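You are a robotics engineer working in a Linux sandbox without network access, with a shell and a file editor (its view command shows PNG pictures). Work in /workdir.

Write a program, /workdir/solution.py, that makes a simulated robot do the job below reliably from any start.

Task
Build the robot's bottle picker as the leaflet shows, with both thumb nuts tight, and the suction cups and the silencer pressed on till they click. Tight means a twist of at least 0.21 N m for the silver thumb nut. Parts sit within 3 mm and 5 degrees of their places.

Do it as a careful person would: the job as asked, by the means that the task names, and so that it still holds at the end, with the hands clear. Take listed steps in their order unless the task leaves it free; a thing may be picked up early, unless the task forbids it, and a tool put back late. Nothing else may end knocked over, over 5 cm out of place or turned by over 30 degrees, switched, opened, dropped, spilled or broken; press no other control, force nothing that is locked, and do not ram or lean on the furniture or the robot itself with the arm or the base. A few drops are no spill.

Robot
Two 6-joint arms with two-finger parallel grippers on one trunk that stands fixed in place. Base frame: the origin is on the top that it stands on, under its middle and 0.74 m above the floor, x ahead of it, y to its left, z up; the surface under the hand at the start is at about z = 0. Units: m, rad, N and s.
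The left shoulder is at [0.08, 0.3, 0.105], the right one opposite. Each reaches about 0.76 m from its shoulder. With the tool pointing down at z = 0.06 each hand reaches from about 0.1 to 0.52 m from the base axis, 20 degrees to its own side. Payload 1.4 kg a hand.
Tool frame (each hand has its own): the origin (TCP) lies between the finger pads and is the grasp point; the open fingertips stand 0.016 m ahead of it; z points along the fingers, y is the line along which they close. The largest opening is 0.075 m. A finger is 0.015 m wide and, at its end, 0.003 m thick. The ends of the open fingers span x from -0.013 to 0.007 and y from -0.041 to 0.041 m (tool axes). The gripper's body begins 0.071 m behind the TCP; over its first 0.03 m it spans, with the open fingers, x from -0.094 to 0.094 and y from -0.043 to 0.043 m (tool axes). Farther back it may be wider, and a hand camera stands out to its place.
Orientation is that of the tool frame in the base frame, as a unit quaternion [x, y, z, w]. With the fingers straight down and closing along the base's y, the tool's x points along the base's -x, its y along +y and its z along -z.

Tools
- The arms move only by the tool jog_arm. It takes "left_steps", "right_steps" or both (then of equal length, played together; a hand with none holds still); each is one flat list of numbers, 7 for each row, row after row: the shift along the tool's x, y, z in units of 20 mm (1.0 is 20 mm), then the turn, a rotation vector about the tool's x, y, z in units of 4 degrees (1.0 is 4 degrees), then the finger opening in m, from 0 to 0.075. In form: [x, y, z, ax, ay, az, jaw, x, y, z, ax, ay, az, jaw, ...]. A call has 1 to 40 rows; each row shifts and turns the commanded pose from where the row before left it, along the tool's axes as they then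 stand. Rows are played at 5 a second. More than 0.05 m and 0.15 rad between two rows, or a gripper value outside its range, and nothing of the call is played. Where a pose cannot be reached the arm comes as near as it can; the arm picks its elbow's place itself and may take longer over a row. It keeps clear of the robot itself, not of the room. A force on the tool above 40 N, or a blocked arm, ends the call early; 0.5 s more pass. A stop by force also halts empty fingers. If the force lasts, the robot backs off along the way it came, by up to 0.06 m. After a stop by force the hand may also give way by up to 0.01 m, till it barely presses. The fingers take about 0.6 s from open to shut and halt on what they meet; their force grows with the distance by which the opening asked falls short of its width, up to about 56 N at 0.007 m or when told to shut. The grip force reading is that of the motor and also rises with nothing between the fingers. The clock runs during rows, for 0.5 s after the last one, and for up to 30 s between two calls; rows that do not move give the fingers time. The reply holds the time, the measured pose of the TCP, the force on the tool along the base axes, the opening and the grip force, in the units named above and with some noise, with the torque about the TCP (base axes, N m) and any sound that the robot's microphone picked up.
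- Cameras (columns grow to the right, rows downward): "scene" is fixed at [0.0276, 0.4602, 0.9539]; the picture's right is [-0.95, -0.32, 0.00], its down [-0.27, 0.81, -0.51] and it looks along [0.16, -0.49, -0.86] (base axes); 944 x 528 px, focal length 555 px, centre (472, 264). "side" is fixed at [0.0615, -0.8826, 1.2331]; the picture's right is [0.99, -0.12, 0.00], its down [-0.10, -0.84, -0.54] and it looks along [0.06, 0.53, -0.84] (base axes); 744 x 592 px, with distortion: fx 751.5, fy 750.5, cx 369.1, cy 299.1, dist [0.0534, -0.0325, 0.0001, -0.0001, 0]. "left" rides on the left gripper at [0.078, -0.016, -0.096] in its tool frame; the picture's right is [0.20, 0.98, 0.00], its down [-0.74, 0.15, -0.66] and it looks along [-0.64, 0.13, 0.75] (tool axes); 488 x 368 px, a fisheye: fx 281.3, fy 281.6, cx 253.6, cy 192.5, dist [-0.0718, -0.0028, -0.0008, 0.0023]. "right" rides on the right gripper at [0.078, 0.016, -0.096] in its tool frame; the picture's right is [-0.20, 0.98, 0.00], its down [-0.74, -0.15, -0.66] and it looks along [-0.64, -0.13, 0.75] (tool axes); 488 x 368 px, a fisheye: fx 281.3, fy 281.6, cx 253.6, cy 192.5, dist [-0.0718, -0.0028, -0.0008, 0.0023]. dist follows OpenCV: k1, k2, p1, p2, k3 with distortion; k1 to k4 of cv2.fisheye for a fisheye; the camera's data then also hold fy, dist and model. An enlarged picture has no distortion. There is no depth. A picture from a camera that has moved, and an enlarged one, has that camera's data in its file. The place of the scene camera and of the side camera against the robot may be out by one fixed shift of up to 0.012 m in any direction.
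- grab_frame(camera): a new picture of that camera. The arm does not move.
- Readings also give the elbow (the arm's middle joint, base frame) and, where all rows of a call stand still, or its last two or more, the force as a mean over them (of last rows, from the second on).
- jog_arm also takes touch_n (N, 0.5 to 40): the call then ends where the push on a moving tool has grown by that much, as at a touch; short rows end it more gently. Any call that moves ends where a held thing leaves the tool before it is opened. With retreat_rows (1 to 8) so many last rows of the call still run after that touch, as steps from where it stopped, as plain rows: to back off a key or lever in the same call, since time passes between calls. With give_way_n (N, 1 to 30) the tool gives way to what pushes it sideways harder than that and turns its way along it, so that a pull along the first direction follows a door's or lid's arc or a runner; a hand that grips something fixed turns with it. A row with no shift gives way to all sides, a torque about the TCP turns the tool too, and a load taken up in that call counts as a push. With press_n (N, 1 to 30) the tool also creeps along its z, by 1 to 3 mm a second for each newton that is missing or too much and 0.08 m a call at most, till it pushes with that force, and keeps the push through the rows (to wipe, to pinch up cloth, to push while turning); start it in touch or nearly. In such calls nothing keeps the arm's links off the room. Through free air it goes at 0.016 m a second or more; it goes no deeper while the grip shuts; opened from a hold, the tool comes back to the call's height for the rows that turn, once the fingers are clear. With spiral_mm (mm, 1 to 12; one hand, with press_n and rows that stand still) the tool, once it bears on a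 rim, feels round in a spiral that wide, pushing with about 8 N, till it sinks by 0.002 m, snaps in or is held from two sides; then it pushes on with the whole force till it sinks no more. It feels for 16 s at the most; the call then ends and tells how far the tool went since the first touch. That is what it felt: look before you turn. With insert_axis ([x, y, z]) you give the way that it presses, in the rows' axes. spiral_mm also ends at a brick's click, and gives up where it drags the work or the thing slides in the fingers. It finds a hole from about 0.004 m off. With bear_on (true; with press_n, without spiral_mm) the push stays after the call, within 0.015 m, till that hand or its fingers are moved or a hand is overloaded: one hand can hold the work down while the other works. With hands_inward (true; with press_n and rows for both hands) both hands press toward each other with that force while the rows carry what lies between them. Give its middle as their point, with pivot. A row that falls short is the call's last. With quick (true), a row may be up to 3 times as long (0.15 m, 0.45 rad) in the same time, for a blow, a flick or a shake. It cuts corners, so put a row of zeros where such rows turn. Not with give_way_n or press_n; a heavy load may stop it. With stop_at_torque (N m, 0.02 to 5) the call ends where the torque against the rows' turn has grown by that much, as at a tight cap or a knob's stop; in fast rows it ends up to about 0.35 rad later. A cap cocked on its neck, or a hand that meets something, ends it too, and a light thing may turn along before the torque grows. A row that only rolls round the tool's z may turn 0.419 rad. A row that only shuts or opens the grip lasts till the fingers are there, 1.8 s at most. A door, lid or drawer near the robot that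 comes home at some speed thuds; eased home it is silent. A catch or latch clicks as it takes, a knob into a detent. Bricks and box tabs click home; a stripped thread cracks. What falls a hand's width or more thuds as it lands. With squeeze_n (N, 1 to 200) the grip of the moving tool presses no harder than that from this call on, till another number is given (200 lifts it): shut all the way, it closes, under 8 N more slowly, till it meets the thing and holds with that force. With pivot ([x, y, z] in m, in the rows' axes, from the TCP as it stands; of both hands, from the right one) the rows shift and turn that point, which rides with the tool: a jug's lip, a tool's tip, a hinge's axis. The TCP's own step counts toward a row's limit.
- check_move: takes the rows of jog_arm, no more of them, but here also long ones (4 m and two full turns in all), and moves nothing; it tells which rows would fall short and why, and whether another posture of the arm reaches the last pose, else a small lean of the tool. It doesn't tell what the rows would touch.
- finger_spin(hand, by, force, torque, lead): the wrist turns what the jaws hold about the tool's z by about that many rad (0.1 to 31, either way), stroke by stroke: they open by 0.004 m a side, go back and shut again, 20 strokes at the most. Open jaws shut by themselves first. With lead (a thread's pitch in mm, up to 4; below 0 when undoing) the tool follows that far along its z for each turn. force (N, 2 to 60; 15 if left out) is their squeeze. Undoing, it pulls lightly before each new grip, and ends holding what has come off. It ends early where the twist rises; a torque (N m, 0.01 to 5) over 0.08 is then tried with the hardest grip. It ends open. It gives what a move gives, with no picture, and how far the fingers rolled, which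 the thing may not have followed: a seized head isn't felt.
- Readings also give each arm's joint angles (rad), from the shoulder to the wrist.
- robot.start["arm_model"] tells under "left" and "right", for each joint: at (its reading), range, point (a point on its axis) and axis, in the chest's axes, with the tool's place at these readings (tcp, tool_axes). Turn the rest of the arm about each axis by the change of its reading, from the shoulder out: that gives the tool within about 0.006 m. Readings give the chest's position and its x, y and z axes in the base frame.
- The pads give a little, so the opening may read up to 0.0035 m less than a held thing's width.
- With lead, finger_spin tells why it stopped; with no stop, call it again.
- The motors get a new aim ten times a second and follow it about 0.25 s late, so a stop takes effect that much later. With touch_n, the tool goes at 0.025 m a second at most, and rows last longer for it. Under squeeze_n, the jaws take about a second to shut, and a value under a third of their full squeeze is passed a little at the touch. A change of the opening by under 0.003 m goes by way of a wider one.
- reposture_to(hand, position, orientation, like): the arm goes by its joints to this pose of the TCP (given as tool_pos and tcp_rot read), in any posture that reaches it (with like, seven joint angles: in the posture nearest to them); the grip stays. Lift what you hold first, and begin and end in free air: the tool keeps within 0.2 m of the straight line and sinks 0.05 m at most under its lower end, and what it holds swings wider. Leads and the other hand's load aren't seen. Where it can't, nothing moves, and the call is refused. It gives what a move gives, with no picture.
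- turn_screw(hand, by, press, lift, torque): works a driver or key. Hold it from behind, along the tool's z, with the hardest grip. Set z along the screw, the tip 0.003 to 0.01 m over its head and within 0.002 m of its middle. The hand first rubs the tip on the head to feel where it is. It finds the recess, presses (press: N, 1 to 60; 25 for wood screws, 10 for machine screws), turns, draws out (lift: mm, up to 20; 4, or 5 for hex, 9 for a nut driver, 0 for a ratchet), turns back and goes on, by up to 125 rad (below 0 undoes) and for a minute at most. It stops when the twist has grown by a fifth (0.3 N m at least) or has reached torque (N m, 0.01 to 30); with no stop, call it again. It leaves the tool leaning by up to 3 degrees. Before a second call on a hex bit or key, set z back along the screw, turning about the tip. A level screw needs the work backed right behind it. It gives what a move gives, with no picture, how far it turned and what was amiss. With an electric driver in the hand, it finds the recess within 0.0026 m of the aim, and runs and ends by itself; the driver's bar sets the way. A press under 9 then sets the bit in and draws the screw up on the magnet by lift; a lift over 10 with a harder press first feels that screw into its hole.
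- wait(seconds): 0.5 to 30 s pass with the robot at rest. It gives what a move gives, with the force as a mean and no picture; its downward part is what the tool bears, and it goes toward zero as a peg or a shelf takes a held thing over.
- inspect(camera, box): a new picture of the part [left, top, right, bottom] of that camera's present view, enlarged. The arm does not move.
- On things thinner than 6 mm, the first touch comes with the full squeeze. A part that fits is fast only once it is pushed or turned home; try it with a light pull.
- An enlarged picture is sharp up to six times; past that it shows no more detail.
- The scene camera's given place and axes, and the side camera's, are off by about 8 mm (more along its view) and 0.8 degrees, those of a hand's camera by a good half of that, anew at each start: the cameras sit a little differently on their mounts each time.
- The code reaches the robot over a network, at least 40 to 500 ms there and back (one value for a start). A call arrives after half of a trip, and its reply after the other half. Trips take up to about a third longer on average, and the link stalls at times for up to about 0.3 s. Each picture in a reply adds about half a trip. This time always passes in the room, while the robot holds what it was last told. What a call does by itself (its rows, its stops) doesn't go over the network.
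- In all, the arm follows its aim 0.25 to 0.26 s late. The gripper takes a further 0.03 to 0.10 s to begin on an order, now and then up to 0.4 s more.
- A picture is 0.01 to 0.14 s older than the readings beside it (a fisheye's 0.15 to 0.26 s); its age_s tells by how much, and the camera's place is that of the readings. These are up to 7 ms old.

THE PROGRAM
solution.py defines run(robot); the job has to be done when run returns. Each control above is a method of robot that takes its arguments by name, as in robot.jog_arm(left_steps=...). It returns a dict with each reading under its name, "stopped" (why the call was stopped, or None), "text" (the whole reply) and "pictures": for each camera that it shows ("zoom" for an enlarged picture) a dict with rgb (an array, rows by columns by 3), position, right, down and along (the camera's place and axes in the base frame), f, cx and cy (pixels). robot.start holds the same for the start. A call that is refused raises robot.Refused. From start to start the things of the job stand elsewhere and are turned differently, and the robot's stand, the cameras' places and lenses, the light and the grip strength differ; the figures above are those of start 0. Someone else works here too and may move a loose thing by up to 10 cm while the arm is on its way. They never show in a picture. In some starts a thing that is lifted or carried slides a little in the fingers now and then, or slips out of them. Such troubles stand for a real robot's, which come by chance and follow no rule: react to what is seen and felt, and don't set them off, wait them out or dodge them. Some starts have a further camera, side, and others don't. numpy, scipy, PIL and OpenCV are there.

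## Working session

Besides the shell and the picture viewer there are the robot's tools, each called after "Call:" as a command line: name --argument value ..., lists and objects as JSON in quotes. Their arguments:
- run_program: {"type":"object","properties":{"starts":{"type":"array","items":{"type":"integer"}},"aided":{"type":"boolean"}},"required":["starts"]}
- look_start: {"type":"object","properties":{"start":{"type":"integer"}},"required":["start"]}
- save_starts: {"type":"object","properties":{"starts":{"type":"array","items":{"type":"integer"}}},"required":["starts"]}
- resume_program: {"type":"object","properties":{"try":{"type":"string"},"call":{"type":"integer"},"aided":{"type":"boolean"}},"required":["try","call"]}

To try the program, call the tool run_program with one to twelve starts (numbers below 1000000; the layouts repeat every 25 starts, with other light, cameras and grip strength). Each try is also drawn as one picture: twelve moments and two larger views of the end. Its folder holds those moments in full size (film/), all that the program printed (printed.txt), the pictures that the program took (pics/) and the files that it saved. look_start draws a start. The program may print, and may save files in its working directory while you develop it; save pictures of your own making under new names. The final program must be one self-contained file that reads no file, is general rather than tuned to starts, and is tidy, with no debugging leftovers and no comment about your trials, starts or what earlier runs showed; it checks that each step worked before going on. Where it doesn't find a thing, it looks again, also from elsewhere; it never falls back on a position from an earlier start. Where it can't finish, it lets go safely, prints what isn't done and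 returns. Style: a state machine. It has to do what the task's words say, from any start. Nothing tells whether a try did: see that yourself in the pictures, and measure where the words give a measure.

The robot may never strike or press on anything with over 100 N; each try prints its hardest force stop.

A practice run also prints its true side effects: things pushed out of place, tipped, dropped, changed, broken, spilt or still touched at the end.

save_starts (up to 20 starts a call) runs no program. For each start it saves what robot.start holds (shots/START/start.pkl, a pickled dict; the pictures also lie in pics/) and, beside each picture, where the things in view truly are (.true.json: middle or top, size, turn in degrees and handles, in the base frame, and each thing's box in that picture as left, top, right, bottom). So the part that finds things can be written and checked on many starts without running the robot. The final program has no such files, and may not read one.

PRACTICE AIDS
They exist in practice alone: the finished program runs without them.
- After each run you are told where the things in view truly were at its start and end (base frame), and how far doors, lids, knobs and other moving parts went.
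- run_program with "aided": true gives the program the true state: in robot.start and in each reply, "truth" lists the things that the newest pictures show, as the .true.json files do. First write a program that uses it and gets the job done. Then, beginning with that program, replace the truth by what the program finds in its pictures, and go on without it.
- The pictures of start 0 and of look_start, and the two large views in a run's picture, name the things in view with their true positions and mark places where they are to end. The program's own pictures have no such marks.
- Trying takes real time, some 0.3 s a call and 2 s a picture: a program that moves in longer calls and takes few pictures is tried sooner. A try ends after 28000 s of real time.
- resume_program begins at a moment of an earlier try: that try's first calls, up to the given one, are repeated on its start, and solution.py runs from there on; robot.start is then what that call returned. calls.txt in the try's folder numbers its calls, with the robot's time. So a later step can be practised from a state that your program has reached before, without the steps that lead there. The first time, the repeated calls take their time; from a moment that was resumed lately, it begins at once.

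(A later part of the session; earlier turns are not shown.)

```bash
cd /workdir; sed -n 1130,1560p solution.py
```

```text
        self.clicked = self.popped = False

    def call(self, name, **arguments):
        try:
            reply = getattr(self.robot, name)(**arguments)
        except self.robot.Refused as refusal:
            raise Trouble(f"{name} was refused: {refusal}") from refusal
        if "left_tool_pos" in reply:
            self.reading = reply
        heard = " ".join(line for line in reply["text"].splitlines() if line.startswith("heard"))
        for sound in re.findall("snap|click|pop", heard):
            self.clicked, self.popped = sound != "pop", sound == "pop"
        return reply

    def picture(self, camera, lens=None, point=None, span=None):
        if point is None:
            return View(self.call("grab_frame", camera=camera)["pictures"][camera])
        half = np.minimum(lens.scale(point) * span / 2, lens.size / 2 - 1)
        middle = np.clip(lens.pixels(point), half, lens.size - half)
        corners = [int(round(v)) for v in (*(middle - half), *(middle + half))]
        return View(self.call("inspect", camera=camera, box=corners)["pictures"]["zoom"])


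# ----------------------------------------------------------------------------------- the table's state

class Part:
    """A loose, held or fitted part and where it is believed to be."""

    def __init__(self, shape, T):
        self.shape, self.state, self.tries = shape, "loose", 0
        self.put(T)

    def put(self, T):
        self.T, self.solids = T, [solid.at(T) for solid in self.shape.solids]
        self.middle = apply(T, UP * self.shape.height / 2)
        self.upright, self.top = T[2, 2] > UPRIGHT, max(solid.high[2] for solid in self.solids)
        self.floor = self.middle[2] - self.shape.resting(T) if self.shape in SMALL_PARTS else 0.0


class Site:
    """Where a part belongs, in mm. It first meets its mate `entry` above that, and is `caught` by it lower down."""

    def __init__(self, shape, x, y, z, entry, caught):
        self.shape, self.T, self.entry, self.caught = shape, shift(x * MM, y * MM, z * MM), entry * MM, caught * MM
        self.name, self.fast, self.part = f"{shape.name} at y = {y} mm", False, None

    def holds(self, P, up_to):
        """Whether a part at pose P is in this site, no higher than `up_to` above its seat."""
        x, y, z = (P - self.T)[:3, 3]
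        return np.hypot(x, y) < 3 * MM and -4 * MM < z < up_to and angle_between(P[:3, 2], UP) < 5 * DEG


class World:
    """Everything that stands on the table, and the leaflet's steps."""

    def __init__(self):
        self.leaflet = Part(LEAFLET, LEAFLET_REST)
        self.keeper = Part(KEEPER, KEEPER_REST)
        self.parts, self.fixed, self.plates = [self.keeper, self.leaflet], FIXTURE_SOLIDS, []
        self.sites = ([Site(STEM, 0, y, 32, 13, 3.5) for y in HOLES] + [Site(KEEPER, 0, 0, 49, 37.3, 3.5)]
                      + [Site(NUT, 0, y, 57, 8.5, 8.5) for y in STUDS] + [Site(SILENCER, PORT, 0, 34.3, 10.7, 7)]
                      + [Site(CUP, 0, y, 77.3, 9, 5.5) for y in HOLES])

    def add_robot(self, left_foot, right_foot):
        """Enters the feet of the arms and the mast that stands between them."""
        feet = levelled(left_foot), levelled(right_foot)
        base = blend(*feet, 0.5) @ shift(x=-0.06)
        mast = [rod((0, 0, 0), (0, 0, 0.09), 0.054), rod((0, 0, 0.05), (-0.16, 0, 0.55), 0.035)]
        self.plates = [box((-38, 38), (-102, 102), (0, 5)).at(foot) for foot in feet]
        self.fixed = (FIXTURE_SOLIDS + self.plates + [solid.at(base) for solid in mast]
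                      + [rod((0, 0, 0), (0, 0, 0.09), 0.048).at(foot) for foot in feet])

    def open_sites(self):
        """The sites of the leaflet's present step that are still empty."""
        sites = [site for site in self.sites if not site.part]
        return [site for site in sites if site.shape is sites[0].shape]

    def reopen(self, site):
        """Has the parts in a site and in its neighbours of the same kind seated once more."""
        for other in self.sites:
            if other.part and other.shape is site.shape and norm((other.T - site.T)[:3, 3]) < 0.06:
                other.part.state, other.part = "loose", None

    def loose(self, shapes):
        return [part for part in self.parts if part.shape in shapes and part.state == "loose"]

    def missing(self):
        return [shape for shape, count in SMALL_PARTS.items() if sum(p.shape is shape for p in self.parts) < count]

    def enter(self, part):
        """Notes a small part that was seen; it takes the place of whatever was believed to be there."""
        for old in self.loose(SMALL_PARTS):
            if norm((old.middle - part.middle)[:2]) < 0.021:
                self.parts.remove(old)
        self.parts.append(part)

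    @staticmethod
    def supposing(part, place, question):
        """The answer to a question if a part stood at another place."""
        T = part.T
        part.put(place)
        answer = question()
        part.put(T)
        return answer

    def solids(self, but=None):
        return self.fixed + [solid for part in self.parts if part is not but and part.state != "held"
                             for solid in part.solids]

    def decks(self):
        """The solids on whose top a part may have come to rest."""
        cups = [part.solids[-1] for part in self.parts if part.shape is CUP and part.state == "fitted"]
        return [TABLE] + FIXTURE_DECKS + self.plates + self.keeper.solids + cups

    def landmarks(self, eye, screens=()):
        """Visible edges of what stands in a known place."""
        edges = fixture_edges(eye)
        tables = [edges[~hidden(edges[:, :3], eye, [*screens, *self.solids()])]]
        for part in self.parts:
            if part.state == "fitted" or part.T is KEEPER_REST:
                tables.append(place_edges(part.T, seen_edges(part.shape, part.T, eye, [*screens, *self.solids(part)])))
        return np.vstack(tables)


# ------------------------------------------------------------------------------------ moving and looking

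HOLD_BIAS = 0.6 * MM  # a tall part in the fingers looks this much farther from the camera than it is


def ease(hand, T, margin=0.04, tool_points=None):
    """T, leaning away from the shoulder and rolled back as little as it takes to be within reach.

    With tool points, it is also shifted till they stay clear of the robot's body.
    """
    out, away = ((T - arm.model.foot)[:3, 3] * (1, 1, 0) for arm in (hand, hand.other))
    lean = rot_exp(unit(np.cross(out, UP)) * 2 * DEG)
    for _ in range(40):
        if tool_points is not None and hand.elbow_room(T, tool_points) < SAFE_ROOM:
            T = shift(*unit(min(out, away, key=norm)) * 0.004) @ T
        elif hand.model.margin(T) > margin:
            return T
        else:
            roll = hand.model.angles(T)[5]
            T = turned(T, lean) @ pose(rot_z(np.sign(roll) * (abs(roll) > 1.85) * 2 * DEG))
    return None


def straight_up(hand, T, height):
    """Poses that lead from T up to a height, as far as they are within reach."""
    path = [ease(hand, shift(z=z) @ T, 0.0) for z in np.linspace(0, max(height - T[2, 3], 0), 5)[1:]]
    return [P for P in path if P is not None]


def sweep(hand, A, B, height, tool_points):
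    """Poses from A up to a height, round the shoulder and down to B, as three legs; None if out of reach."""
    centre = hand.model.foot[:3, 3] * (1, 1, 0)

    def polar(T):
        x, y, z = T[:3, 3] - centre
        bearing = np.arctan2(y, x)
        tilt = swing(UP, rot_z(-bearing) @ -T[:3, 2])
        level = tilt.T @ rot_z(-bearing) @ T[:3, :3] @ FINGERS_DOWN
        return np.array([bearing, np.hypot(x, y), z, *rot_log(tilt)[:2], np.arctan2(level[1, 0], level[0, 0])])

    def cartesian(p):
        return pose(rot_z(p[0]) @ rot_exp([p[3], p[4], 0]) @ rot_z(p[5]) @ FINGERS_DOWN,
                    centre + rot_z(p[0]) @ (p[1], 0, p[2]))

    def leg(*corners):
        points = [corners[0]]
        for a, b in zip(corners, corners[1:]):
            d = b - a
            count = max(norm(d[:3] * (max(a[1], b[1]), 1, 1.5)) / 0.04, norm([d[3], d[4], d[0] + d[5]]) / 0.13)
            points += list(np.linspace(a, b, int(count + 1.999))[1:])
        return [ease(hand, cartesian(point), margin, tool_points) for point in points]

    margin = min(0.04, hand.model.margin(A), hand.model.margin(B)) - 0.005
    corners = np.repeat([polar(A), polar(B)], 3, 0)
    corners[1:5, 2] = np.maximum(corners[1:5, 2], height)
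    if abs(corners[0, 5] - corners[5, 5]) > 0.5:
        corners[2:4, 1] = np.maximum(corners[2:4, 1], 0.18)
    legs = leg(*corners[:2]), leg(*corners[1:5]), leg(*corners[4:])
    return None if any(T is None for poses in legs for T in poses) else legs


def detour(hand, A, B, solids, tool_points):
    """Poses that wind from A to B where no sweep is free, found by growing a tree from each end; or None."""
    levers, random = np.array([0.3, 0.3, 0.3, 0.24, 0.17, 0.1]), np.random.default_rng(len(hand.failed_poses))

    def gaps(point):
        T = hand.model.tool(point / levers)
        skin = hand.skin(T, tool_points)
        return clearance(skin, solids), skin[:, 2].min(), hand.elbow_room(T, tool_points), 0.2 * hand.model.margin(T)

    def advance(start, aim):
        """The free part of a straight way. The gaps may be as small as at an end only close to that end."""
        for point in np.linspace(start, aim, int(norm(aim - start) / 0.007) + 2)[1:]:
            needed = (at_ends - MM + norm(ends - point)[:, None] * (0.15, 0.25, 0.25, 0.1)).min(0)
            if (gaps(point) < np.minimum(needed, (0.015, STEM.height, SAFE_ROOM, 0.008))).any():
                return
            yield point

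    def grow(tree, aim):
        way = tree[norm(np.array([way[-1] for way in tree]) - aim).argmin()]
        for point in advance(way[-1], aim):
            tree.append(way := way + [point])
        return way

    ends = np.array([hand.model.angles(T) for T in (A, B)]) * levers
    at_ends, trees = np.array([gaps(end) for end in ends]), [[[end]] for end in ends]
    for turn in range(1200):
        order = (-1) ** turn
        tree, other = trees[::order]
        out = grow(tree, tree[random.integers(len(tree))][-1] + random.normal(0, 0.12, 6) * (random.random(6) < 0.4))
        back = grow(other, out[-1])
        if norm(out[-1] - back[-1]) < MM:
            way = (out + back[::-1])[::order]
            for _ in range(60):
                a, b = np.sort(random.choice(len(way), 2, replace=False))
                short = way[:a + 1] + list(advance(way[a], way[b]))
                way = short + way[b + 1:] if norm(short[-1] - way[b]) < MM else way
            return [hand.model.tool(point / levers) for point in way[::2]] + [B]
    return None


def travel(world, hand, goal, jaw=None, rest=2):
    """Moves a hand, with what it holds, over everything on the table to a pose."""
    solids, points = world.solids() + hand.other.body(), hand.points()
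    wide = points if jaw is None else np.vstack([points, fingers_points(jaw)])
    hand.trim, T = np.eye(4), ease(hand, goal, 0.03, wide)

    def room(leg, tool_points, floor=0.0):
        skins = [hand.skin(P, tool_points) for P in leg + [blend(a, b, 0.5) for a, b in zip(leg, leg[1:])]]
        return min(min(clearance(skin, solids), skin[:, 2].min() - floor) for skin in skins)

    def give_up(reason):
        hand.failed_poses.append(goal)
        raise Trouble(f"the {hand.name} hand did not get through: {reason}")

    start, ways = hand.goal, []
    for height in np.arange(0.18 if hand.misgiving(goal) > 2 else 0.09, 0.32, 0.015):
        legs = T is not None and sweep(hand, start, T, height, wide)
        if legs:
            spare = min(room([start] + legs[0][1:], points) - min(room([start], points) - 3 * MM, 6 * MM),
                        (room(legs[1], wide, STEM.height) - 0.018) / 2.5,
                        room(legs[2], wide) - min(room([T], wide) - 3 * MM, 6 * MM))
            ways.append((spare, legs))
            if spare >= 0:
                break
    spare, legs = max(ways, key=lambda way: way[0], default=(-1, None))
    if spare >= -5 * MM:
        rise, onward = legs[0][1:], legs[1][1:] + legs[2][1:] or [T]
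    elif T is not None and room([T], wide) > -2 * MM and (way := detour(hand, start, T, solids, wide)):
        rise, onward = way[1:len(way) // 2], way[len(way) // 2:]
    else:
        give_up("there is no free way")
    if room([start], wide, STEM.height) < min(room([start], points), 0.01) and jaw is not None:
        stopped = hand.move(*rise) or hand.move(*onward, jaw=jaw, step=0.048, rest=rest)
    else:
        stopped = hand.move(*rise, *onward, jaw=jaw, step=0.048, rest=rest)
    if stopped or norm((hand.T - T)[:3, 3]) > 0.02:
        give_up(stopped or "it stayed short")
    hand.resync()


def park(world, hand):
    if not hand.parked:
        travel(world, hand, hand.parking, rest=0)


def sight(world, hand, point=None, span=None):
    """Takes a picture and fixes the hand's place by the fixture in it, or else by that in the whole view."""
    hand.trim, model = np.eye(4), hand.model
    view, screens = hand.look(point, span), hand.solids()
    if hand.held:
        screens += [solid.at(hand.T @ hand.hold) for solid in hand.held.shape.solids]
    guess, (turn, move) = view.T, model.doubt(hand.angles)
    fit = locate_camera(view, lambda eye: world.landmarks(eye, screens), turn + 0.003, move + MM)
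    if fit.count > 45 and fit.support > 0.6:
        model.add_sighting(hand.angles, view.T, fit.information)
        model.solve()
        hand.trim = view.T @ inverse(hand.T @ model.mount)
    else:
        view.T = guess if point is None else sight(world, hand).T
    return view


def calibrate(world, hand):
    """Teaches the arm model: first the camera against the fingers, then the arm against the fixture."""
    model = hand.model
    for jaw in (0.06, 0.02):
        hand.move(jaw=jaw, rest=4)
        view, outline = hand.look(apply(hand.T, (0, 0, -0.01)), 0.1), finger_edges(hand.opening)
        view.T = model.first_mount
        fit = locate_camera(view, lambda eye: outline, 0.007, 0.006)
        if fit.support > 0.6:
            model.add_mount(view.T, fit.information)
    model.solve()
    marks, posts = world.landmarks(UP)[:, :3], []
    for x, y, z, roll in itertools.product((-0.17, -0.1, -0.03), np.arange(-0.3, 0.41, 0.05), (0.12, 0.15), (-1, 0, 1)):
        T = tool_pose((x, y, z), np.arctan2(y - model.base[1, 3], x - model.base[0, 3]) + 1.1 * roll)
        if (model.margin(T) > 0.03 and not hand.misgiving(T)
                and clearance(hand.skin(T, gripper_points(0.02)), world.solids()) > 0.025):
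            hand.lens.T = T @ model.mount
            pixels = hand.lens.pixels(marks)
            posts.append(((hand.lens.inside(pixels, 25) & (pixels[:, 1] < hand.lens.centre[1])).sum(), T))
    posts = [T for count, T in sorted(posts, key=lambda post: -post[0]) if count > 0.4 * max(p[0] for p in posts)]
    angles, chosen = np.array([model.angles(T) for T in posts]) * (2, 1, 1, 1, 1, 0.5), [0]
    for _ in range(5):
        chosen.append(norm(angles[:, None] - angles[chosen]).min(1).argmax())
    for k in [0] + sorted(chosen[1:], key=lambda k: angles[k, 5]):
        travel(world, hand, ease(hand, posts[k], 0.04 if model.sightings else 0.2))
        sight(world, hand)
    if len(model.sightings) < 3:
        raise Trouble(f"the {hand.name} camera does not find the fixture")


def lookouts(world, hand, places, offset):
    """Poses from which a hand can look over the table, each with the places that it sees from there."""
    solids, points = world.solids() + hand.other.body(), gripper_points(WIDE_OPEN)
    for bearing, out, roll in itertools.product(np.arange(-80 + offset, 131, 20) * DEG * hand.side,
                                                (0.2, 0.3, 0.38), (-1.4, 0, 1.4)):
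        position = hand.model.foot[:3, 3] * (1, 1, 0) + rot_z(bearing) @ (out, 0, 0.16)
        T = ease(hand, tool_pose(position, bearing + roll))
        if T is not None and not hand.misgiving(T) and clearance(hand.skin(T, points), solids) > 0.025:
            lens = hand.lens
            lens.T = T @ hand.model.mount
            seen = lens.inside(lens.pixels(places), 25) & (norm(places - lens.eye) < SIGHT_RANGE - 0.03)
            seen[seen] = ~hidden(places[seen], lens.eye, solids + [FIST.at(T)])
            yield hand, T, seen


def observe(world, hand, thorough, dismissed):
    """Enlarges whatever stands out in a hand's view, and enters the parts among it."""
    def promising(place):
        return sum(norm(place - other) < 0.02 for other in dismissed) < 2

    view, screens, tried = sight(world, hand), hand.solids() + hand.other.body(), []
    while world.missing():
        solids = world.solids() + screens
        point = next((p for p in spot(view, solids, world.decks(), world.landmarks(view.eye), thorough)
                      if all(norm(p - q) > 0.025 for q in tried) and promising(p)), None)
        if point is None:
            break
        tried.append(point)
        find = identify(hand.look(point, 0.12), point, solids, point[2] - SPOT_HEIGHT, 0.028, world.missing())
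        part = find.shape and Part(find.shape, find.T)
        if part and find.match > part.shape.least_match + 0.04 * (not part.upright) and promising(part.middle):
            world.enter(part)
        else:
            dismissed.append(point)


def measure_hold(hand, view):
    """Finds from the hand's own picture how the part sits in its fingers. Tells whether it was seen there."""
    shape, tool, screens = hand.held.shape, hand.T, hand.solids()

    def fitted(hold, turn, searches):
        T = tool @ hold
        for search in searches:
            T = locate_part(view, shape, T, (*turn, 0.003, 0.001, 0.003), screens, search, tool[:3, :3])[0]
        return match(view, shape, T, screens), T

    score, T = fitted(hand.hold, (0.004, 0.004, 0.02), [0.004])
    results = [(score + 0.03, T), fitted(hand.hold, (0.02, 0.1, 0.02), [0.004, 0])]
    if max(score for score, _ in results) < shape.least_match + 0.1:
        wobbly = shape in (CUP, NUT) or abs(hand.hold[2, 2]) < 0.7
        sideways = unit(np.cross(hand.hold[:3, 2], (0, 1, 0)))
        askew = [rot_y(tilt * DEG) for tilt in (-20, -12, -5, 0, 5, 12, 20)]
        if wobbly:
            askew += [rot_exp(a * DEG * sideways) @ rot_y(b * DEG) for a in (-20, -10, 10, 20) for b in (-12, 0, 12)]
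        for slid, rotation in itertools.product((0, 0.007, 0.014), askew):
            score, T = fitted(shift(*slid * -tool[2, :3]) @ pose(rotation) @ hand.hold,
                              (0.1, 0.1, 0.1) if wobbly else (0.02, 0.1, 0.02), [0.008, 0])
            results.append((score - 0.03, T))
    score, T = max(results, key=lambda result: result[0])
    if score > 0.7 * shape.least_match:
        hand.hold = shift(x=HOLD_BIAS * (shape in (STEM, SILENCER, CUP))) @ inverse(tool) @ T
    return score > 0.7 * shape.least_match


def look_at(world, hand, part):
    """Brings a loose part up to date with what a hand sees in its place. Tells whether a part is there."""
    solids, shape = hand.solids() + world.solids(part), part.shape
    view = sight(world, hand) if shape is KEEPER else hand.look(part.middle, 0.11)
    turn = (0.015, 0.015, 0.02) if part.upright else (0.05, 0.05, 0.1)
    T = locate_part(view, shape, part.T, (*turn, 0.01, 0.01, 0.0025), solids, 0.01)[0]
    score = match(view, shape, T, solids, 0.2)
    if shape is not KEEPER:
        find = identify(view, part.middle, solids, part.floor, 0.02, [shape])
        if find.shape and find.match > max(score, find.shape.least_match * (0.8 if find.shape is shape else 1)):
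            _, score, shape, T = find
    if score < (0.72 + 0.08 * min(part.tries, 2)) * shape.least_match:
        return False
    part.shape = shape
    part.put(T)
    if shape is not KEEPER:
        world.enter(part)
    return True


def look_at_site(world, hand, site, part):
    """The pose in which a hand sees the part in or on its site, or None."""
    view = sight(world, hand) if site.shape is KEEPER else sight(world, hand, part.middle, 0.12)
    solids, results = hand.solids() + world.solids(part), []
    for rise in (0, 0.6 * site.entry):
        T = locate_part(view, site.shape, shift(z=rise) @ site.T, (0.02, 0.02, 0.002, MM, MM, 0.004), solids, 0.004)[0]
        results.append((match(view, site.shape, T, solids) - 0.03 * (rise > 0), T))
    score, T = max(results, key=lambda result: result[0])
    return T if score > 0.8 * site.shape.least_match else None


def align_on(hand, shape, P, search):
    """Trims a hand's pose so that it sees the part, which the other hand holds, at P."""
    middle = UP * shape.height / 2
    view, screens = hand.look(apply(P, middle), 0.07 + 2 * search), hand.solids() + hand.other.solids()
    seen = locate_part(view, shape, P, (0.02, 0.02, 0.02, 0.008, 0.008, 0.008), screens, search)[0]
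    offset = shift(*(apply(P, middle) - apply(seen, middle)))
    hand.trim, view.T = offset @ hand.trim, offset @ view.T
    score = match(view, shape, offset @ seen, hand.solids() + hand.other.solids())
    if score < 0.7 * shape.least_match:
        raise Trouble(f"the {hand.name} camera does not find the {shape.name} in the other hand")


def drawn_in(hold, grip):
    """A part's pose in the tool frame after the pads have drawn it to their middle.

    They set a slender part square; one that they meet far askew on a wide rim stays so.
    """
    contact, axis = apply(hold, UP * grip.z), hold[:3, 2]
    stays_askew = abs(axis[1]) > (0.7 if grip.width < 0.02 else 0.2)
```

```bash
cd /workdir; python3 dev/build.py dev; cat dev/show.py | head -40; cat dev/off.py | head -50; sed -n 1560,1780p /tmp/final_034.py
```

```text
"""show.py run cols scale calls...: pictures of those calls with the fits drawn in"""
from off import *
def show(run,calls,k=1):
    K=load(run,'keep.pkl') if os.path.exists(f'/workdir/runs/{run}/keep.pkl') else [];L=load(run);fs=files(run)
    idx=[n for n,name,*_ in L if name in('grab_frame','inspect')];S={s.name:s for s in(STEM,CUP,NUT,SILENCER,KEEPER)};ims=[]
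    for c in calls:
        c=max(n for n in idx if n<=c);v=view(fs[idx.index(c)]);items=[]
        for n,tag,kw in K:
            if n==c and tag=="part" and kw["shape"]:
                v.T=kw['T'];items.append((place_edges(kw['P'],seen_edges(S[kw['shape']],kw['P'],v.eye,[])),(0,255,0)))
            if n==c and tag=='view' and 'edges' in kw:
                v.T=kw['T'];items.append((kw['edges'],(255,0,255)))
        ims.append(draw(v,items,k))
    return ims
if __name__=='__main__':
    ims=[];lab=[]
    for a in sys.argv[3:]:
        if '_' in a: run=a
        else: ims+=show(run,[int(a)]);lab.append(run+' '+a)
    sheet(ims,'/workdir/pics/m1.png',int(sys.argv[1]),lab,float(sys.argv[2]))
"""offline helpers"""
import sys,json,glob,os,pickle,time
sys.path.insert(0,'/workdir/dev')
from lib import *
from PIL import Image
def load(run,name='log.pkl'):
    f=open(f'/workdir/runs/{run}/{name}','rb');L=[]
    while True:
        try:L.append(pickle.load(f))
        except (EOFError,pickle.UnpicklingError):return L
def picture(f):
    d=json.load(open(f[:-4]+'.json'));d['rgb']=np.array(Image.open(f).convert('RGB'));return d
def view(f):
    v=View(picture(f));v.file=f;return v
def files(run):
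    return sorted([f for f in glob.glob(f'/workdir/runs/{run}/pics/*.png') if not os.path.basename(f).startswith('000')],key=lambda f:int(os.path.basename(f).split('_')[0]))
def views(run):
    L=load(run);fs=files(run);out=[];k=0
    for n,name,kw,d,tag,t in L:
        if 'left_tool_pos' in d: last=d
        if name in('grab_frame','inspect') and k<len(fs):
            v=view(fs[k]);k+=1;v.n=n;v.cam=kw['camera'];v.zoom=name=='inspect';v.read=last;v.truth=d.get('truth');out.append(v)
    return out
def start_of(run):
    s=load(run)[0][3]
    for c in s['pictures']: s['pictures'][c]['rgb']=picture(f'/workdir/runs/{run}/pics/000_{c}.png')['rgb']
    return s
class Fake:
    def __init__(s,start): s.start=start
def cell_truth(truth):
    kp=np.array([t for t in truth if 'keeper' in t['name']][0]['centre']);return shift(kp[0]+.105,kp[1],0)
def draw(v,items,k=2,C=None):
    """items: list of (edges in cell frame, colour)"""
    im=cv2.resize(np.ascontiguousarray(v.rgb),None,fx=k,fy=k,interpolation=cv2.INTER_CUBIC)
    for e,col in items:
        for u in v.pixels(e[:,:3]):
            if np.isfinite(u).all() and abs(u).max()<5000: cv2.circle(im,tuple(int(x) for x in ((u+.5)*k-.5)*16),12,col,-1,cv2.LINE_AA,4)
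    return im
def sheet(ims,out,cols,labels=None,scale=1):
    if scale!=1: ims=[cv2.resize(i,None,fx=scale,fy=scale,interpolation=cv2.INTER_AREA) for i in ims]
    h=max(i.shape[0] for i in ims);w=max(i.shape[1] for i in ims);M=np.zeros((h*((len(ims)+cols-1)//cols),w*cols,3),np.uint8)
    for k,i in enumerate(ims):
        i=np.ascontiguousarray(i).copy()
        if labels: cv2.putText(i,str(labels[k]),(3,14),0,.45,(0,0,0),3,cv2.LINE_AA);cv2.putText(i,str(labels[k]),(3,14),0,.45,(255,255,0),1,cv2.LINE_AA)
        M[k//cols*h:k//cols*h+i.shape[0],k%cols*w:k%cols*w+i.shape[1]]=i
    Image.fromarray(M).save(out)
def job_at(run,call,state=None):
    import lib
    if not hasattr(lib,'restore'):
        keepers={k:getattr(lib,k) for k in('dbg','keep','snapshot')};exec(open('/workdir/dev/devlog.py').read(),lib.__dict__);lib.__dict__.update(keepers)
    stays_askew = abs(axis[1]) > (0.7 if grip.width < 0.02 else 0.2)
    return shift(y=-contact[1]) @ turned(hold, swing(axis, axis * (1, stays_askew, 1)), contact)


def close_on(hand, part, P, grip):
    """Shuts a hand on a part at pose P."""
    hand.move(jaw=0, rest=3)
    if not -5 * MM < hand.opening - grip.width < 3 * MM:
        hand.move(jaw=grip.opening, rest=3)
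        raise Trouble(f"the {hand.name} hand did not get the {part.shape.name}")
    hand.held, hand.hold, part.state = part, drawn_in(inverse(hand.T) @ P, grip), "held"
    hand.fumbles = 0


def pull_clear(world, hand):
    """Draws a part that was taken under an overhang out sideways, till its way up is free."""
    solids, points = world.solids(), hand.skin(hand.goal, hand.points())
    needed = min(clearance(points, solids) - MM, 0)
    for length, angle in itertools.product(np.arange(0, 0.045, 0.005), ALL_ROUND):
        aside = rot_z(angle)[0] * length
        way = np.vstack([np.linspace(0 * aside, aside, 4), np.linspace(aside, aside + 0.06 * UP, 10)])
        if clearance(np.vstack(points + way[:, None]), solids) >= needed:
            if length:
                hand.move(shift(*aside + 2 * MM * unit(aside)) @ hand.goal, step=0.004, rest=1, touch_n=8)
            return


# ------------------------------------------------------------------------------------------ planning
# Costs are in rough units of risk: one is about that of setting a part down and taking it up again.

Grasp = namedtuple("Grasp", "cost hand part T grip")
Route = namedtuple("Route", "cost state T aim")
ALL_ROUND = np.arange(0, 360, 15) * DEG
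LEANS = np.array([0, 15, -15, 25, -25, 35, -35]) * DEG
OPEN_TO_LEAVE, OVER, STAND_OFF = 0.01, 0.023, 0.06


def cheapest(options):
    return min((option for option in options if option), key=lambda option: option[0], default=None)


def rate(hand, T, opening, solids, rise, roll=0.0):
    """The cost of working at a tool pose, together with that pose; None if it is out of reach or too tight."""
    margin, misgiving = min(hand.model.margin(T), hand.model.margin(shift(z=rise) @ T)), hand.misgiving(T)
    if margin < 0.04 or misgiving > 6.5:
        return None
    points = gripper_points(opening)
    skin = hand.skin(T, points)
    gap = min(clearance(skin, solids), skin[2 * len(FINGER_POINTS):, 2].min() - 4 * MM,
              hand.elbow_room(T, points) + 3 * MM)
    if gap < 0:
        return None
    turned_by = abs(hand.model.angles(T)[5] - roll)
    return 2 * np.exp(-gap / 0.007) + 0.5 * np.exp(-margin / 0.12) + 0.06 * turned_by + misgiving, T


def comes_down(T, opening, solids):
    """Whether the open fingers get straight down to a pose."""
    fingers = apply(T, fingers_points(opening))
    return clearance(np.vstack([fingers + z * UP for z in np.arange(0, 0.04, 0.005)]), solids) > 0


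def grasps(world, hand, part, cramped):
    """The ways for a hand to take a part, the best first. For a cramped spot, less sure ones are tried."""
    shape, solids, options = part.shape, world.solids(part), []
    axis = part.T[:3, 1 if shape is KEEPER else 2]
    grips, yaws = [shape.grip], np.arctan2(axis[1], axis[0]) + np.array([0, np.pi])
    skews, asides, cants = [0], [(0, 0)], [0]
    if abs(axis[2]) > UPRIGHT:
        grips, yaws = [shape.grip if part.upright else shape.low_grip], ALL_ROUND
    elif shape is not KEEPER:
        grips = [shape.low_grip, shape.grip] + [shape.end_grip] * cramped
        skews, asides = (0, 0.4, -0.4), [(0, 0), (0, 5), (0, -5)]
    if cramped and shape is not KEEPER:
        grips = [grip._replace(slack=9 * MM) for grip in grips]
        asides, cants = [(0, 0), (0, 2.5), (0, -2.5), (4, 0), (-4, 0)], (0, 0.3, -0.3)
    for grip, yaw, lean, skew, cant, aside, shallower in itertools.product(grips, yaws, LEANS, skews, cants,
                                                                           np.multiply(asides, MM), (0, 0.004)):
        T = tool_pose(apply(part.T, UP * grip.z), yaw + grip.yaw + skew, lean) @ pose(rot_x(cant))
        T = T @ shift(*aside, -min(grip.ahead + shallower, 0.012))
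        T[2, 3] += max(0, part.floor - apply(T, fingers_points(grip.opening))[:, 2].min())
        rated = rate(hand, T, grip.opening, solids, 0.025)
        if rated and (not cramped or comes_down(T, grip.opening, solids + part.solids)):
            awkward = 2.5 * abs(lean) + 4 * abs(skew) + 5 * abs(cant) + 250 * norm(aside) + 300 * shallower
            options.append(Grasp(rated[0] + awkward + grip.yaw, hand, part, T, grip))
    eyes = np.array([(grasp.T @ hand.model.mount)[:3, 3] + 0.04 * UP for grasp in options])
    return sorted((grasp._replace(cost=grasp.cost + 1.5 * blind)
                   for grasp, blind in zip(options, hidden(eyes, part.middle, solids))), key=lambda grasp: grasp.cost)


def viewpoint(world, hand, part, over, opening):
    """The pose from which to look at a part: the one `over` it, unless much of the part is hidden from there."""
    solids, points = world.solids(part), apply(part.T, part.shape.points)

    def unseen(T, fingers=()):
        lens = hand.lens
        lens.T = T @ hand.model.mount
        screens = solids + [solid.at(T) for solid in fingers]
        return np.mean(hidden(points, lens.eye, screens) | ~lens.inside(lens.pixels(points), 40))

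    if part.shape is KEEPER or unseen(over) < 0.3:
        return over
    options = [(12 * unseen(over), over)]
    for yaw, aside in itertools.product(ALL_ROUND, level_grid((-0.045, 0.05), (-0.045, 0.05), 0.045)):
        rated = rate(hand, tool_pose(np.r_[part.middle[:2], part.top + 0.05] + aside, yaw), opening, solids, 0)
        if rated:
            options.append((2 * rated[0] + 12 * unseen(rated[1], gripper_solids(opening)), rated[1]))
    return cheapest(options)[1]


def followed(grasp, before):
    """The tool pose of a grasp after its part has moved a little from a pose; None if that is too far."""
    after, k = grasp.part.T, 1 if grasp.part.shape is KEEPER else 2
    old, new = (apply(P, UP * grasp.grip.z) for P in (before, after))
    turn = np.eye(3) if abs(before[2, k]) > UPRIGHT else swing(before[:3, k] * (1, 1, 0), after[:3, k] * (1, 1, 0))
    T = shift(*(new - old)) @ turned(grasp.T, turn, old)
    near = norm(new - old) < 0.012 and angle_between(before[:3, k], after[:3, k]) < 15 * DEG
    return T if near and grasp.hand.model.margin(T) > 0.02 else None


def placings(world, hand, part, hold, place, rise):
    """The costs and the tool poses with which a hand can put a part, held so, at a place."""
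    solids, opening = world.solids(part), part.shape.grip.width + OPEN_TO_LEAVE
    yaws, roll = (0, np.pi) if part.shape is KEEPER else ALL_ROUND, 1.2 if part.shape is NUT else 0.0
    poses = [place @ pose(rot_z(yaw)) @ inverse(hold) for yaw in yaws]
    return [rated for T in poses if (rated := rate(hand, T, opening, solids, rise, roll))]


def at_hand(hand, site):
    """Whether a site is about as near to this arm as to the other, or nearer."""
    own, other = (norm((site.T - arm.model.foot)[:2, 3]) for arm in (hand, hand.other))
    return own < other + 0.03


def slant(hold):
    """The angle between the fingers and the axis of the part in them."""
    return angle_between(hold[:3, 2], -UP)


def route_to_site(world, hand, part, hold):
    """Which site to take a part to. For a nut, the wrist needs room to turn there."""
    if slant(hold) > (6 if part.shape is NUT else 40) * DEG:
        return None
    routes = []
    for site in world.open_sites():
        options = placings(world, hand, part, hold, site.T, site.entry + 0.005)
        if part.shape is not NUT or at_hand(hand, site) or len(options) > len(ALL_ROUND) / 3:
            routes += [Route(cost - hand.side * site.T[1, 3], "align", T, site) for cost, T in options]
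    return cheapest(routes)


def free_spots(world, part, hands):
    """Roomy places on the table in easy reach of all the hands, the best first."""
    spots = TABLE.top(0.02, 0.1)
    stretch = np.max([abs(norm((spots - hand.model.foot[:3, 3])[:, :2]) - 0.3) for hand in hands], 0)
    spots, stretch = spots[stretch < 0.17], stretch[stretch < 0.17]
    room = np.min([solid.distance(spots + z * UP) for solid in world.solids(part) for z in (0.002, 0.02)], 0)
    cost = 2 * np.exp(-(room - part.shape.radius) / 0.02) + (stretch / 0.2) ** 2 + 1.5 * norm(spots)
    return [shift(*spots[k]) for k in np.argsort(cost)[:25] if room[k] > part.shape.radius + 0.008]


def route_to_table(world, hand, part, hold):
    """Where to stand a part so that one of the hands can take it on to a site."""
    if slant(hold) > 45 * DEG or part.shape is KEEPER:
        return None
    for taker in (hand, hand.other):
        if any(at_hand(taker, site) for site in world.open_sites()):
            for place in free_spots(world, part, (hand, taker)):
                rated = cheapest(placings(world, hand, part, hold, place, 0.015))
                if rated and world.supposing(part, place, lambda: best_grasp(world, taker, part, route_to_site)):
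                    return Route(rated[0] + 1, "set_down", rated[1], place)
    return None


def route_to_other_hand(world, giver, part, hold):
    """Where to hold a part up so that the other hand can take it by its top."""
    taker, shape, solids = giver.other, part.shape, world.solids(part)
    if shape is KEEPER or apply(inverse(hold), UP * shape.low_grip.ahead)[2] > shape.low_grip.z + 0.008:
        return None
    fingers = gripper_points(shape.grip.opening)
    top = UP * (shape.grip.z + shape.grip.ahead + (0.15 if hold[0, 2] > 0 else 0.19) * shape.height)
    takes = [tool_pose(top, yaw + np.arctan2(hold[1, 1], hold[1, 0])) for yaw in ALL_ROUND]
    takes = [(clearance(apply(hold @ take, fingers), gripper_solids(shape.low_grip.width) + BODY_SOLIDS), take)
             for take in takes]
    between, options = (giver.model.foot[:3, 3] + taker.model.foot[:3, 3]) / 2 * (1, 1, 0), []
    for y, z, yaw, lean in itertools.product((-0.07, 0, 0.07), (0.17, 0.24), ALL_ROUND[::2], range(-45, 91, 15)):
        A = tool_pose(between + (0.19, y, z), yaw, lean * DEG)
        margin = min(giver.model.margin(A), giver.model.margin(A @ shift(z=-STAND_OFF)))
        for gap, take in takes:
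            if margin > 0.1 and gap > (0.5 if giver.held else 2) * MM:
                B = A @ hold @ take
                least = min(margin, taker.model.margin(B), taker.model.margin(B @ shift(z=-STAND_OFF)))
                if least > 0.1:
                    cost = 2 + 2 * np.exp(-gap / 0.007) + np.exp(-least / 0.2) + 0.3 * max(A[2, 2], B[2, 2])
                    options.append(Route(cost + giver.misgiving(A), "hand_over", A, take))
    for route in sorted(options, key=lambda route: route.cost):
        A, B = route.T, route.T @ hold @ route.aim
        skins = [hand.skin(T @ shift(z=-back), fingers)
                 for hand, T in ((giver, A), (taker, B)) for back in (0, STAND_OFF)]
        if (all(clearance(skin, solids) > 0.025 and skin[:, 2].min() > STEM.height + 0.02 for skin in skins)
                and clearance(taker.skin(B, BODY_POINTS), giver.body(A)) > 0.012):
            return route
    return None


def route_to_free_spot(world, hand, part, hold):
    """Where to lay a part down, at the resting tilt nearest to how it sits in the fingers, with room round it."""
    shape = part.shape
    if shape is KEEPER:
        rated = cheapest(placings(world, hand, part, hold, KEEPER_REST, 0.02))
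    else:
        T = min((tool_pose((0, 0, 0), 0, lean) for lean in np.arange(-45, 46) * DEG),
                key=lambda T: abs(np.r_[0, shape.tilts] - angle_between((T @ hold)[:3, 2], UP)).min() + 0.5 * T[2, 2])
        x, y, z = apply(T @ hold, UP * shape.height / 2)
        T = shift(-x, -y, max(shape.resting(T @ hold) - z, -apply(T, FINGER_POINTS)[:, 2].min())) @ T
        opening, solids = np.ptp(apply(hold, shape.points)[:, 1]) + OPEN_TO_LEAVE, world.solids(part)
        rated = cheapest(rate(hand, place @ pose(rot_z(yaw)) @ T, opening, solids, 0.03, np.pi / 2)
                         for place in free_spots(world, part, [hand])[:12:2] for yaw in ALL_ROUND)
    return rated and Route(rated[0] + 3, "lay_down", rated[1], None)
```

Call:
run_program --starts '[19364,15156,18312,22520]' --aided true

```text
start 19364: the program ran to its end; ended at 1013 s after 486 calls; force stops 0; side effects: none; picture: runs/035_start19364/film.png
truly, at the start (base frame, m): cup stem middle [0.437, 0.588, 0.027], turned -67.0 degrees; cup stem middle [0.127, 0.164, 0.027], turned 133.0 degrees; cup stem middle [0.451, 0.345, 0.027], turned 133.0 degrees; cup stem middle [0.501, 0.319, 0.027], turned 62.0 degrees; cup stem middle [0.156, 0.39, 0.027], turned -57.0 degrees; cup stem middle [0.297, 0.343, 0.027], turned -170.0 degrees; keeper plate middle [0.229, 0.147, 0.016], turned -89.0 degrees; suction cup middle [0.513, -0.247, 0.014], turned -100.0 degrees; suction cup middle [0.197, -0.254, 0.014], turned 15.0 degrees; suction cup middle [0.119, 0.078, 0.014], turned -63.0 degrees; suction cup middle [0.441, -0.033, 0.014], turned -156.0 degrees; suction cup middle [0.117, -0.1, 0.014], turned 66.0 degrees; suction cup middle [0.408, -0.108, 0.014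], turned -35.0 degrees; silver thumb nut middle [0.403, 0.285, 0.008], turned 54.0 degrees; silver thumb nut middle [0.295, -0.17, 0.008], turned 153.0 degrees; exhaust silencer middle [0.263, 0.413, 0.009], turned -33.0 degrees
truly, at the end (base frame, m): cup stem middle [0.335, 0.225, 0.059], turned 129.0 degrees; cup stem middle [0.335, 0.025, 0.059], turned 14.0 degrees; cup stem middle [0.335, 0.125, 0.059], turned -1.0 degrees; cup stem middle [0.335, 0.075, 0.059], turned -58.0 degrees; cup stem middle [0.335, 0.175, 0.059], turned -58.0 degrees; cup stem middle [0.335, 0.275, 0.059], turned -147.0 degrees; keeper plate middle [0.335, 0.15, 0.053], turned -90.0 degrees; suction cup middle [0.335, 0.125, 0.091], turned -69.0 degrees; suction cup middle [0.335, 0.025, 0.091], turned -120.0 degrees; suction cup middle [0.335, 0.275, 0.091], turned -63.0 degrees; suction cup middle [0.335, 0.175, 0.091], turned -170.0 degrees; suction cup middle [0.335, 0.225, 0.091], turned 97.0 degrees; suction cup middle [0.335, 0.075, 0.091], turned 10.0 degrees; silver thumb nut middle [0.335, 0.325, 0.065], turned 21.0 degrees; silver thumb nut middle [0.335, -0.025, 0.065], turned 89.0 degrees; exhaust silencer middle [0.395, 0.15, 0.06], turned -50.0 degrees
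The thumb nut at y = 175 mm is tight at 0.38 N m.
The thumb nut at y = -175 mm is tight at 0.37 N m.
The bottle picker is built.

start 15156: the program ran to its end; ended at 993 s after 525 calls; force stops 0; side effects: none; picture: runs/035_start15156/film.png
truly, at the start (base frame, m): cup stem middle [0.089, 0.448, 0.027], turned 8.0 degrees; cup stem middle [0.4, 0.455, 0.027], turned -169.0 degrees; cup stem middle [0.452, -0.01, 0.027], turned -76.0 degrees; cup stem middle [0.294, 0.223, 0.027], turned 53.0 degrees; cup stem middle [0.394, 0.151, 0.027], turned 112.0 degrees; cup stem middle [0.425, 0.367, 0.027], turned 33.0 degrees; keeper plate middle [0.23, 0.05, 0.016], turned -90.0 degrees; suction cup middle [0.385, -0.122, 0.014], turned -55.0 degrees; suction cup middle [0.368, -0.459, 0.014], turned -6.0 degrees; suction cup middle [0.104, -0.139, 0.014], turned 21.0 degrees; suction cup middle [0.388, -0.317, 0.014], turned -126.0 degrees; suction cup middle [0.249, -0.299, 0.014], turned 43.0 degrees; suction cup middle [0.293, -0.23, 0.014], turned -5.0 degrees; silver thumb nut middle [0.169, 0.252, 0.008], turned -132.0 degrees; silver thumb nut middle [0.46, -0.4, 0.008], turned -58.0 degrees; exhaust silencer middle [0.168, 0.075, 0.026], turned 135.0 degrees
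truly, at the end (base frame, m): cup stem middle [0.335, 0.025, 0.059], turned 98.0 degrees; cup stem middle [0.335, 0.125, 0.059], turned 145.0 degrees; cup stem middle [0.335, -0.075, 0.059], turned 28.0 degrees; cup stem middle [0.335, -0.025, 0.059], turned 9.0 degrees; cup stem middle [0.335, 0.176, 0.059], turned 112.0 degrees; cup stem middle [0.335, 0.075, 0.059], turned -27.0 degrees; keeper plate middle [0.335, 0.05, 0.053], turned -90.0 degrees; suction cup middle [0.335, 0.125, 0.091], turned 5.0 degrees; suction cup middle [0.335, -0.075, 0.091], turned 129.0 degrees; suction cup middle [0.335, 0.176, 0.091], turned 36.0 degrees; suction cup middle [0.335, -0.025, 0.091], turned -6.0 degrees; suction cup middle [0.335, 0.025, 0.091], turned -77.0 degrees; suction cup middle [0.335, 0.075, 0.091], turned 54.0 degrees; silver thumb nut middle [0.335, 0.225, 0.065], turned -152.0 degrees; silver thumb nut middle [0.335, -0.125, 0.065], turned -107.0 degrees; exhaust silencer middle [0.395, 0.05, 0.06], turned 75.0 degrees
The thumb nut at y = -175 mm is tight at 0.38 N m.
The thumb nut at y = 175 mm is tight at 0.37 N m.
fetch: the suction cup is not where it was
fetch: the fingers met something on their way down to the suction cup
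fetch: the fingers met something on their way down to the suction cup
The bottle picker is built.

start 18312: the program ran to its end; ended at 903 s after 422 calls; force stops 0; side effects: none; picture: runs/035_start18312/film.png
truly, at the start (base frame, m): cup stem middle [0.268, 0.678, 0.027], turned -63.0 degrees; cup stem middle [0.113, 0.549, 0.027], turned -80.0 degrees; cup stem middle [0.402, 0.512, 0.027], turned -171.0 degrees; cup stem middle [0.178, 0.691, 0.027], turned 84.0 degrees; cup stem middle [0.451, 0.472, 0.027], turned 5.0 degrees; cup stem middle [0.436, 0.308, 0.027], turned 98.0 degrees; keeper plate middle [0.23, 0.25, 0.016], turned -90.0 degrees; suction cup middle [0.447, 0.169, 0.014], turned 174.0 degrees; suction cup middle [0.115, -0.151, 0.014], turned 127.0 degrees; suction cup middle [0.414, 0.05, 0.014], turned 169.0 degrees; suction cup middle [0.228, -0.155, 0.014], turned -138.0 degrees; suction cup middle [0.489, 0.036, 0.014], turned -161.0 degrees; suction cup middle [0.386, -0.165, 0.014], turned 118.0 degrees; silver thumb nut middle [0.175, 0.277, 0.008], turned 98.0 degrees; silver thumb nut middle [0.247, -0.029, 0.008], turned 99.0 degrees; exhaust silencer middle [0.185, 0.525, 0.026], turned -160.0 degrees
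truly, at the end (base frame, m): cup stem middle [0.335, 0.275, 0.059], turned 176.0 degrees; cup stem middle [0.335, 0.325, 0.059], turned -154.0 degrees; cup stem middle [0.335, 0.175, 0.059], turned 159.0 degrees; cup stem middle [0.335, 0.375, 0.059], turned 24.0 degrees; cup stem middle [0.335, 0.225, 0.059], turned 65.0 degrees; cup stem middle [0.335, 0.125, 0.059], turned 8.0 degrees; keeper plate middle [0.334, 0.25, 0.053], turned -90.0 degrees; suction cup middle [0.335, 0.375, 0.091], turned -6.0 degrees; suction cup middle [0.335, 0.225, 0.091], turned 36.0 degrees; suction cup middle [0.335, 0.325, 0.091], turned 94.0 degrees; suction cup middle [0.335, 0.275, 0.091], turned -34.0 degrees; suction cup middle [0.335, 0.175, 0.091], turned -131.0 degrees; suction cup middle [0.335, 0.125, 0.091], turned -167.0 degrees; silver thumb nut middle [0.335, 0.075, 0.065], turned 51.0 degrees; silver thumb nut middle [0.335, 0.425, 0.065], turned 95.0 degrees; exhaust silencer middle [0.395, 0.25, 0.06], turned 125.0 degrees
The thumb nut at y = 175 mm is tight at 0.38 N m.
The thumb nut at y = -175 mm is tight at 0.38 N m.
The bottle picker is built.

start 22520: the program ran to its end; ended at 939 s after 430 calls; force stops 0; side effects: none; picture: runs/035_start22520/film.png
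truly, at the start (base frame, m): cup stem middle [0.517, 0.598, 0.027], turned 35.0 degrees; cup stem middle [0.338, 0.71, 0.027], turned 145.0 degrees; cup stem middle [0.239, 0.669, 0.027], turned 145.0 degrees; cup stem middle [0.384, 0.466, 0.027], turned 74.0 degrees; cup stem middle [0.469, 0.457, 0.027], turned 21.0 degrees; cup stem middle [0.147, 0.302, 0.027], turned 16.0 degrees; keeper plate middle [0.23, 0.25, 0.016], turned -90.0 degrees; suction cup middle [0.117, 0.001, 0.014], turned -7.0 degrees; suction cup middle [0.338, 0.001, 0.014], turned 157.0 degrees; suction cup middle [0.126, 0.195, 0.014], turned 128.0 degrees; suction cup middle [0.507, -0.229, 0.014], turned -4.0 degrees; suction cup middle [0.221, -0.061, 0.014], turned 2.0 degrees; suction cup middle [0.285, -0.232, 0.014], turned 104.0 degrees; silver thumb nut middle [0.12, 0.443, 0.008], turned -32.0 degrees; silver thumb nut middle [0.451, 0.113, 0.008], turned 86.0 degrees; exhaust silencer middle [0.451, 0.376, 0.026], turned 172.0 degrees
truly, at the end (base frame, m): cup stem middle [0.335, 0.175, 0.059], turned -24.0 degrees; cup stem middle [0.335, 0.225, 0.059], turned 70.0 degrees; cup stem middle [0.335, 0.376, 0.059], turned 10.0 degrees; cup stem middle [0.335, 0.325, 0.059], turned -1.0 degrees; cup stem middle [0.335, 0.275, 0.059], turned -83.0 degrees; cup stem middle [0.335, 0.125, 0.059], turned -44.0 degrees; keeper plate middle [0.335, 0.249, 0.053], turned -90.0 degrees; suction cup middle [0.335, 0.225, 0.091], turned -22.0 degrees; suction cup middle [0.335, 0.325, 0.091], turned -158.0 degrees; suction cup middle [0.335, 0.275, 0.091], turned 52.0 degrees; suction cup middle [0.335, 0.125, 0.091], turned 26.0 degrees; suction cup middle [0.335, 0.376, 0.091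], turned 136.0 degrees; suction cup middle [0.335, 0.175, 0.091], turned 179.0 degrees; silver thumb nut middle [0.335, 0.425, 0.065], turned -111.0 degrees; silver thumb nut middle [0.335, 0.075, 0.065], turned -110.0 degrees; exhaust silencer middle [0.395, 0.25, 0.06], turned 83.0 degrees
The thumb nut at y = 175 mm is tight at 0.37 N m.
The thumb nut at y = -175 mm is tight at 0.37 N m.
The bottle picker is built.
```

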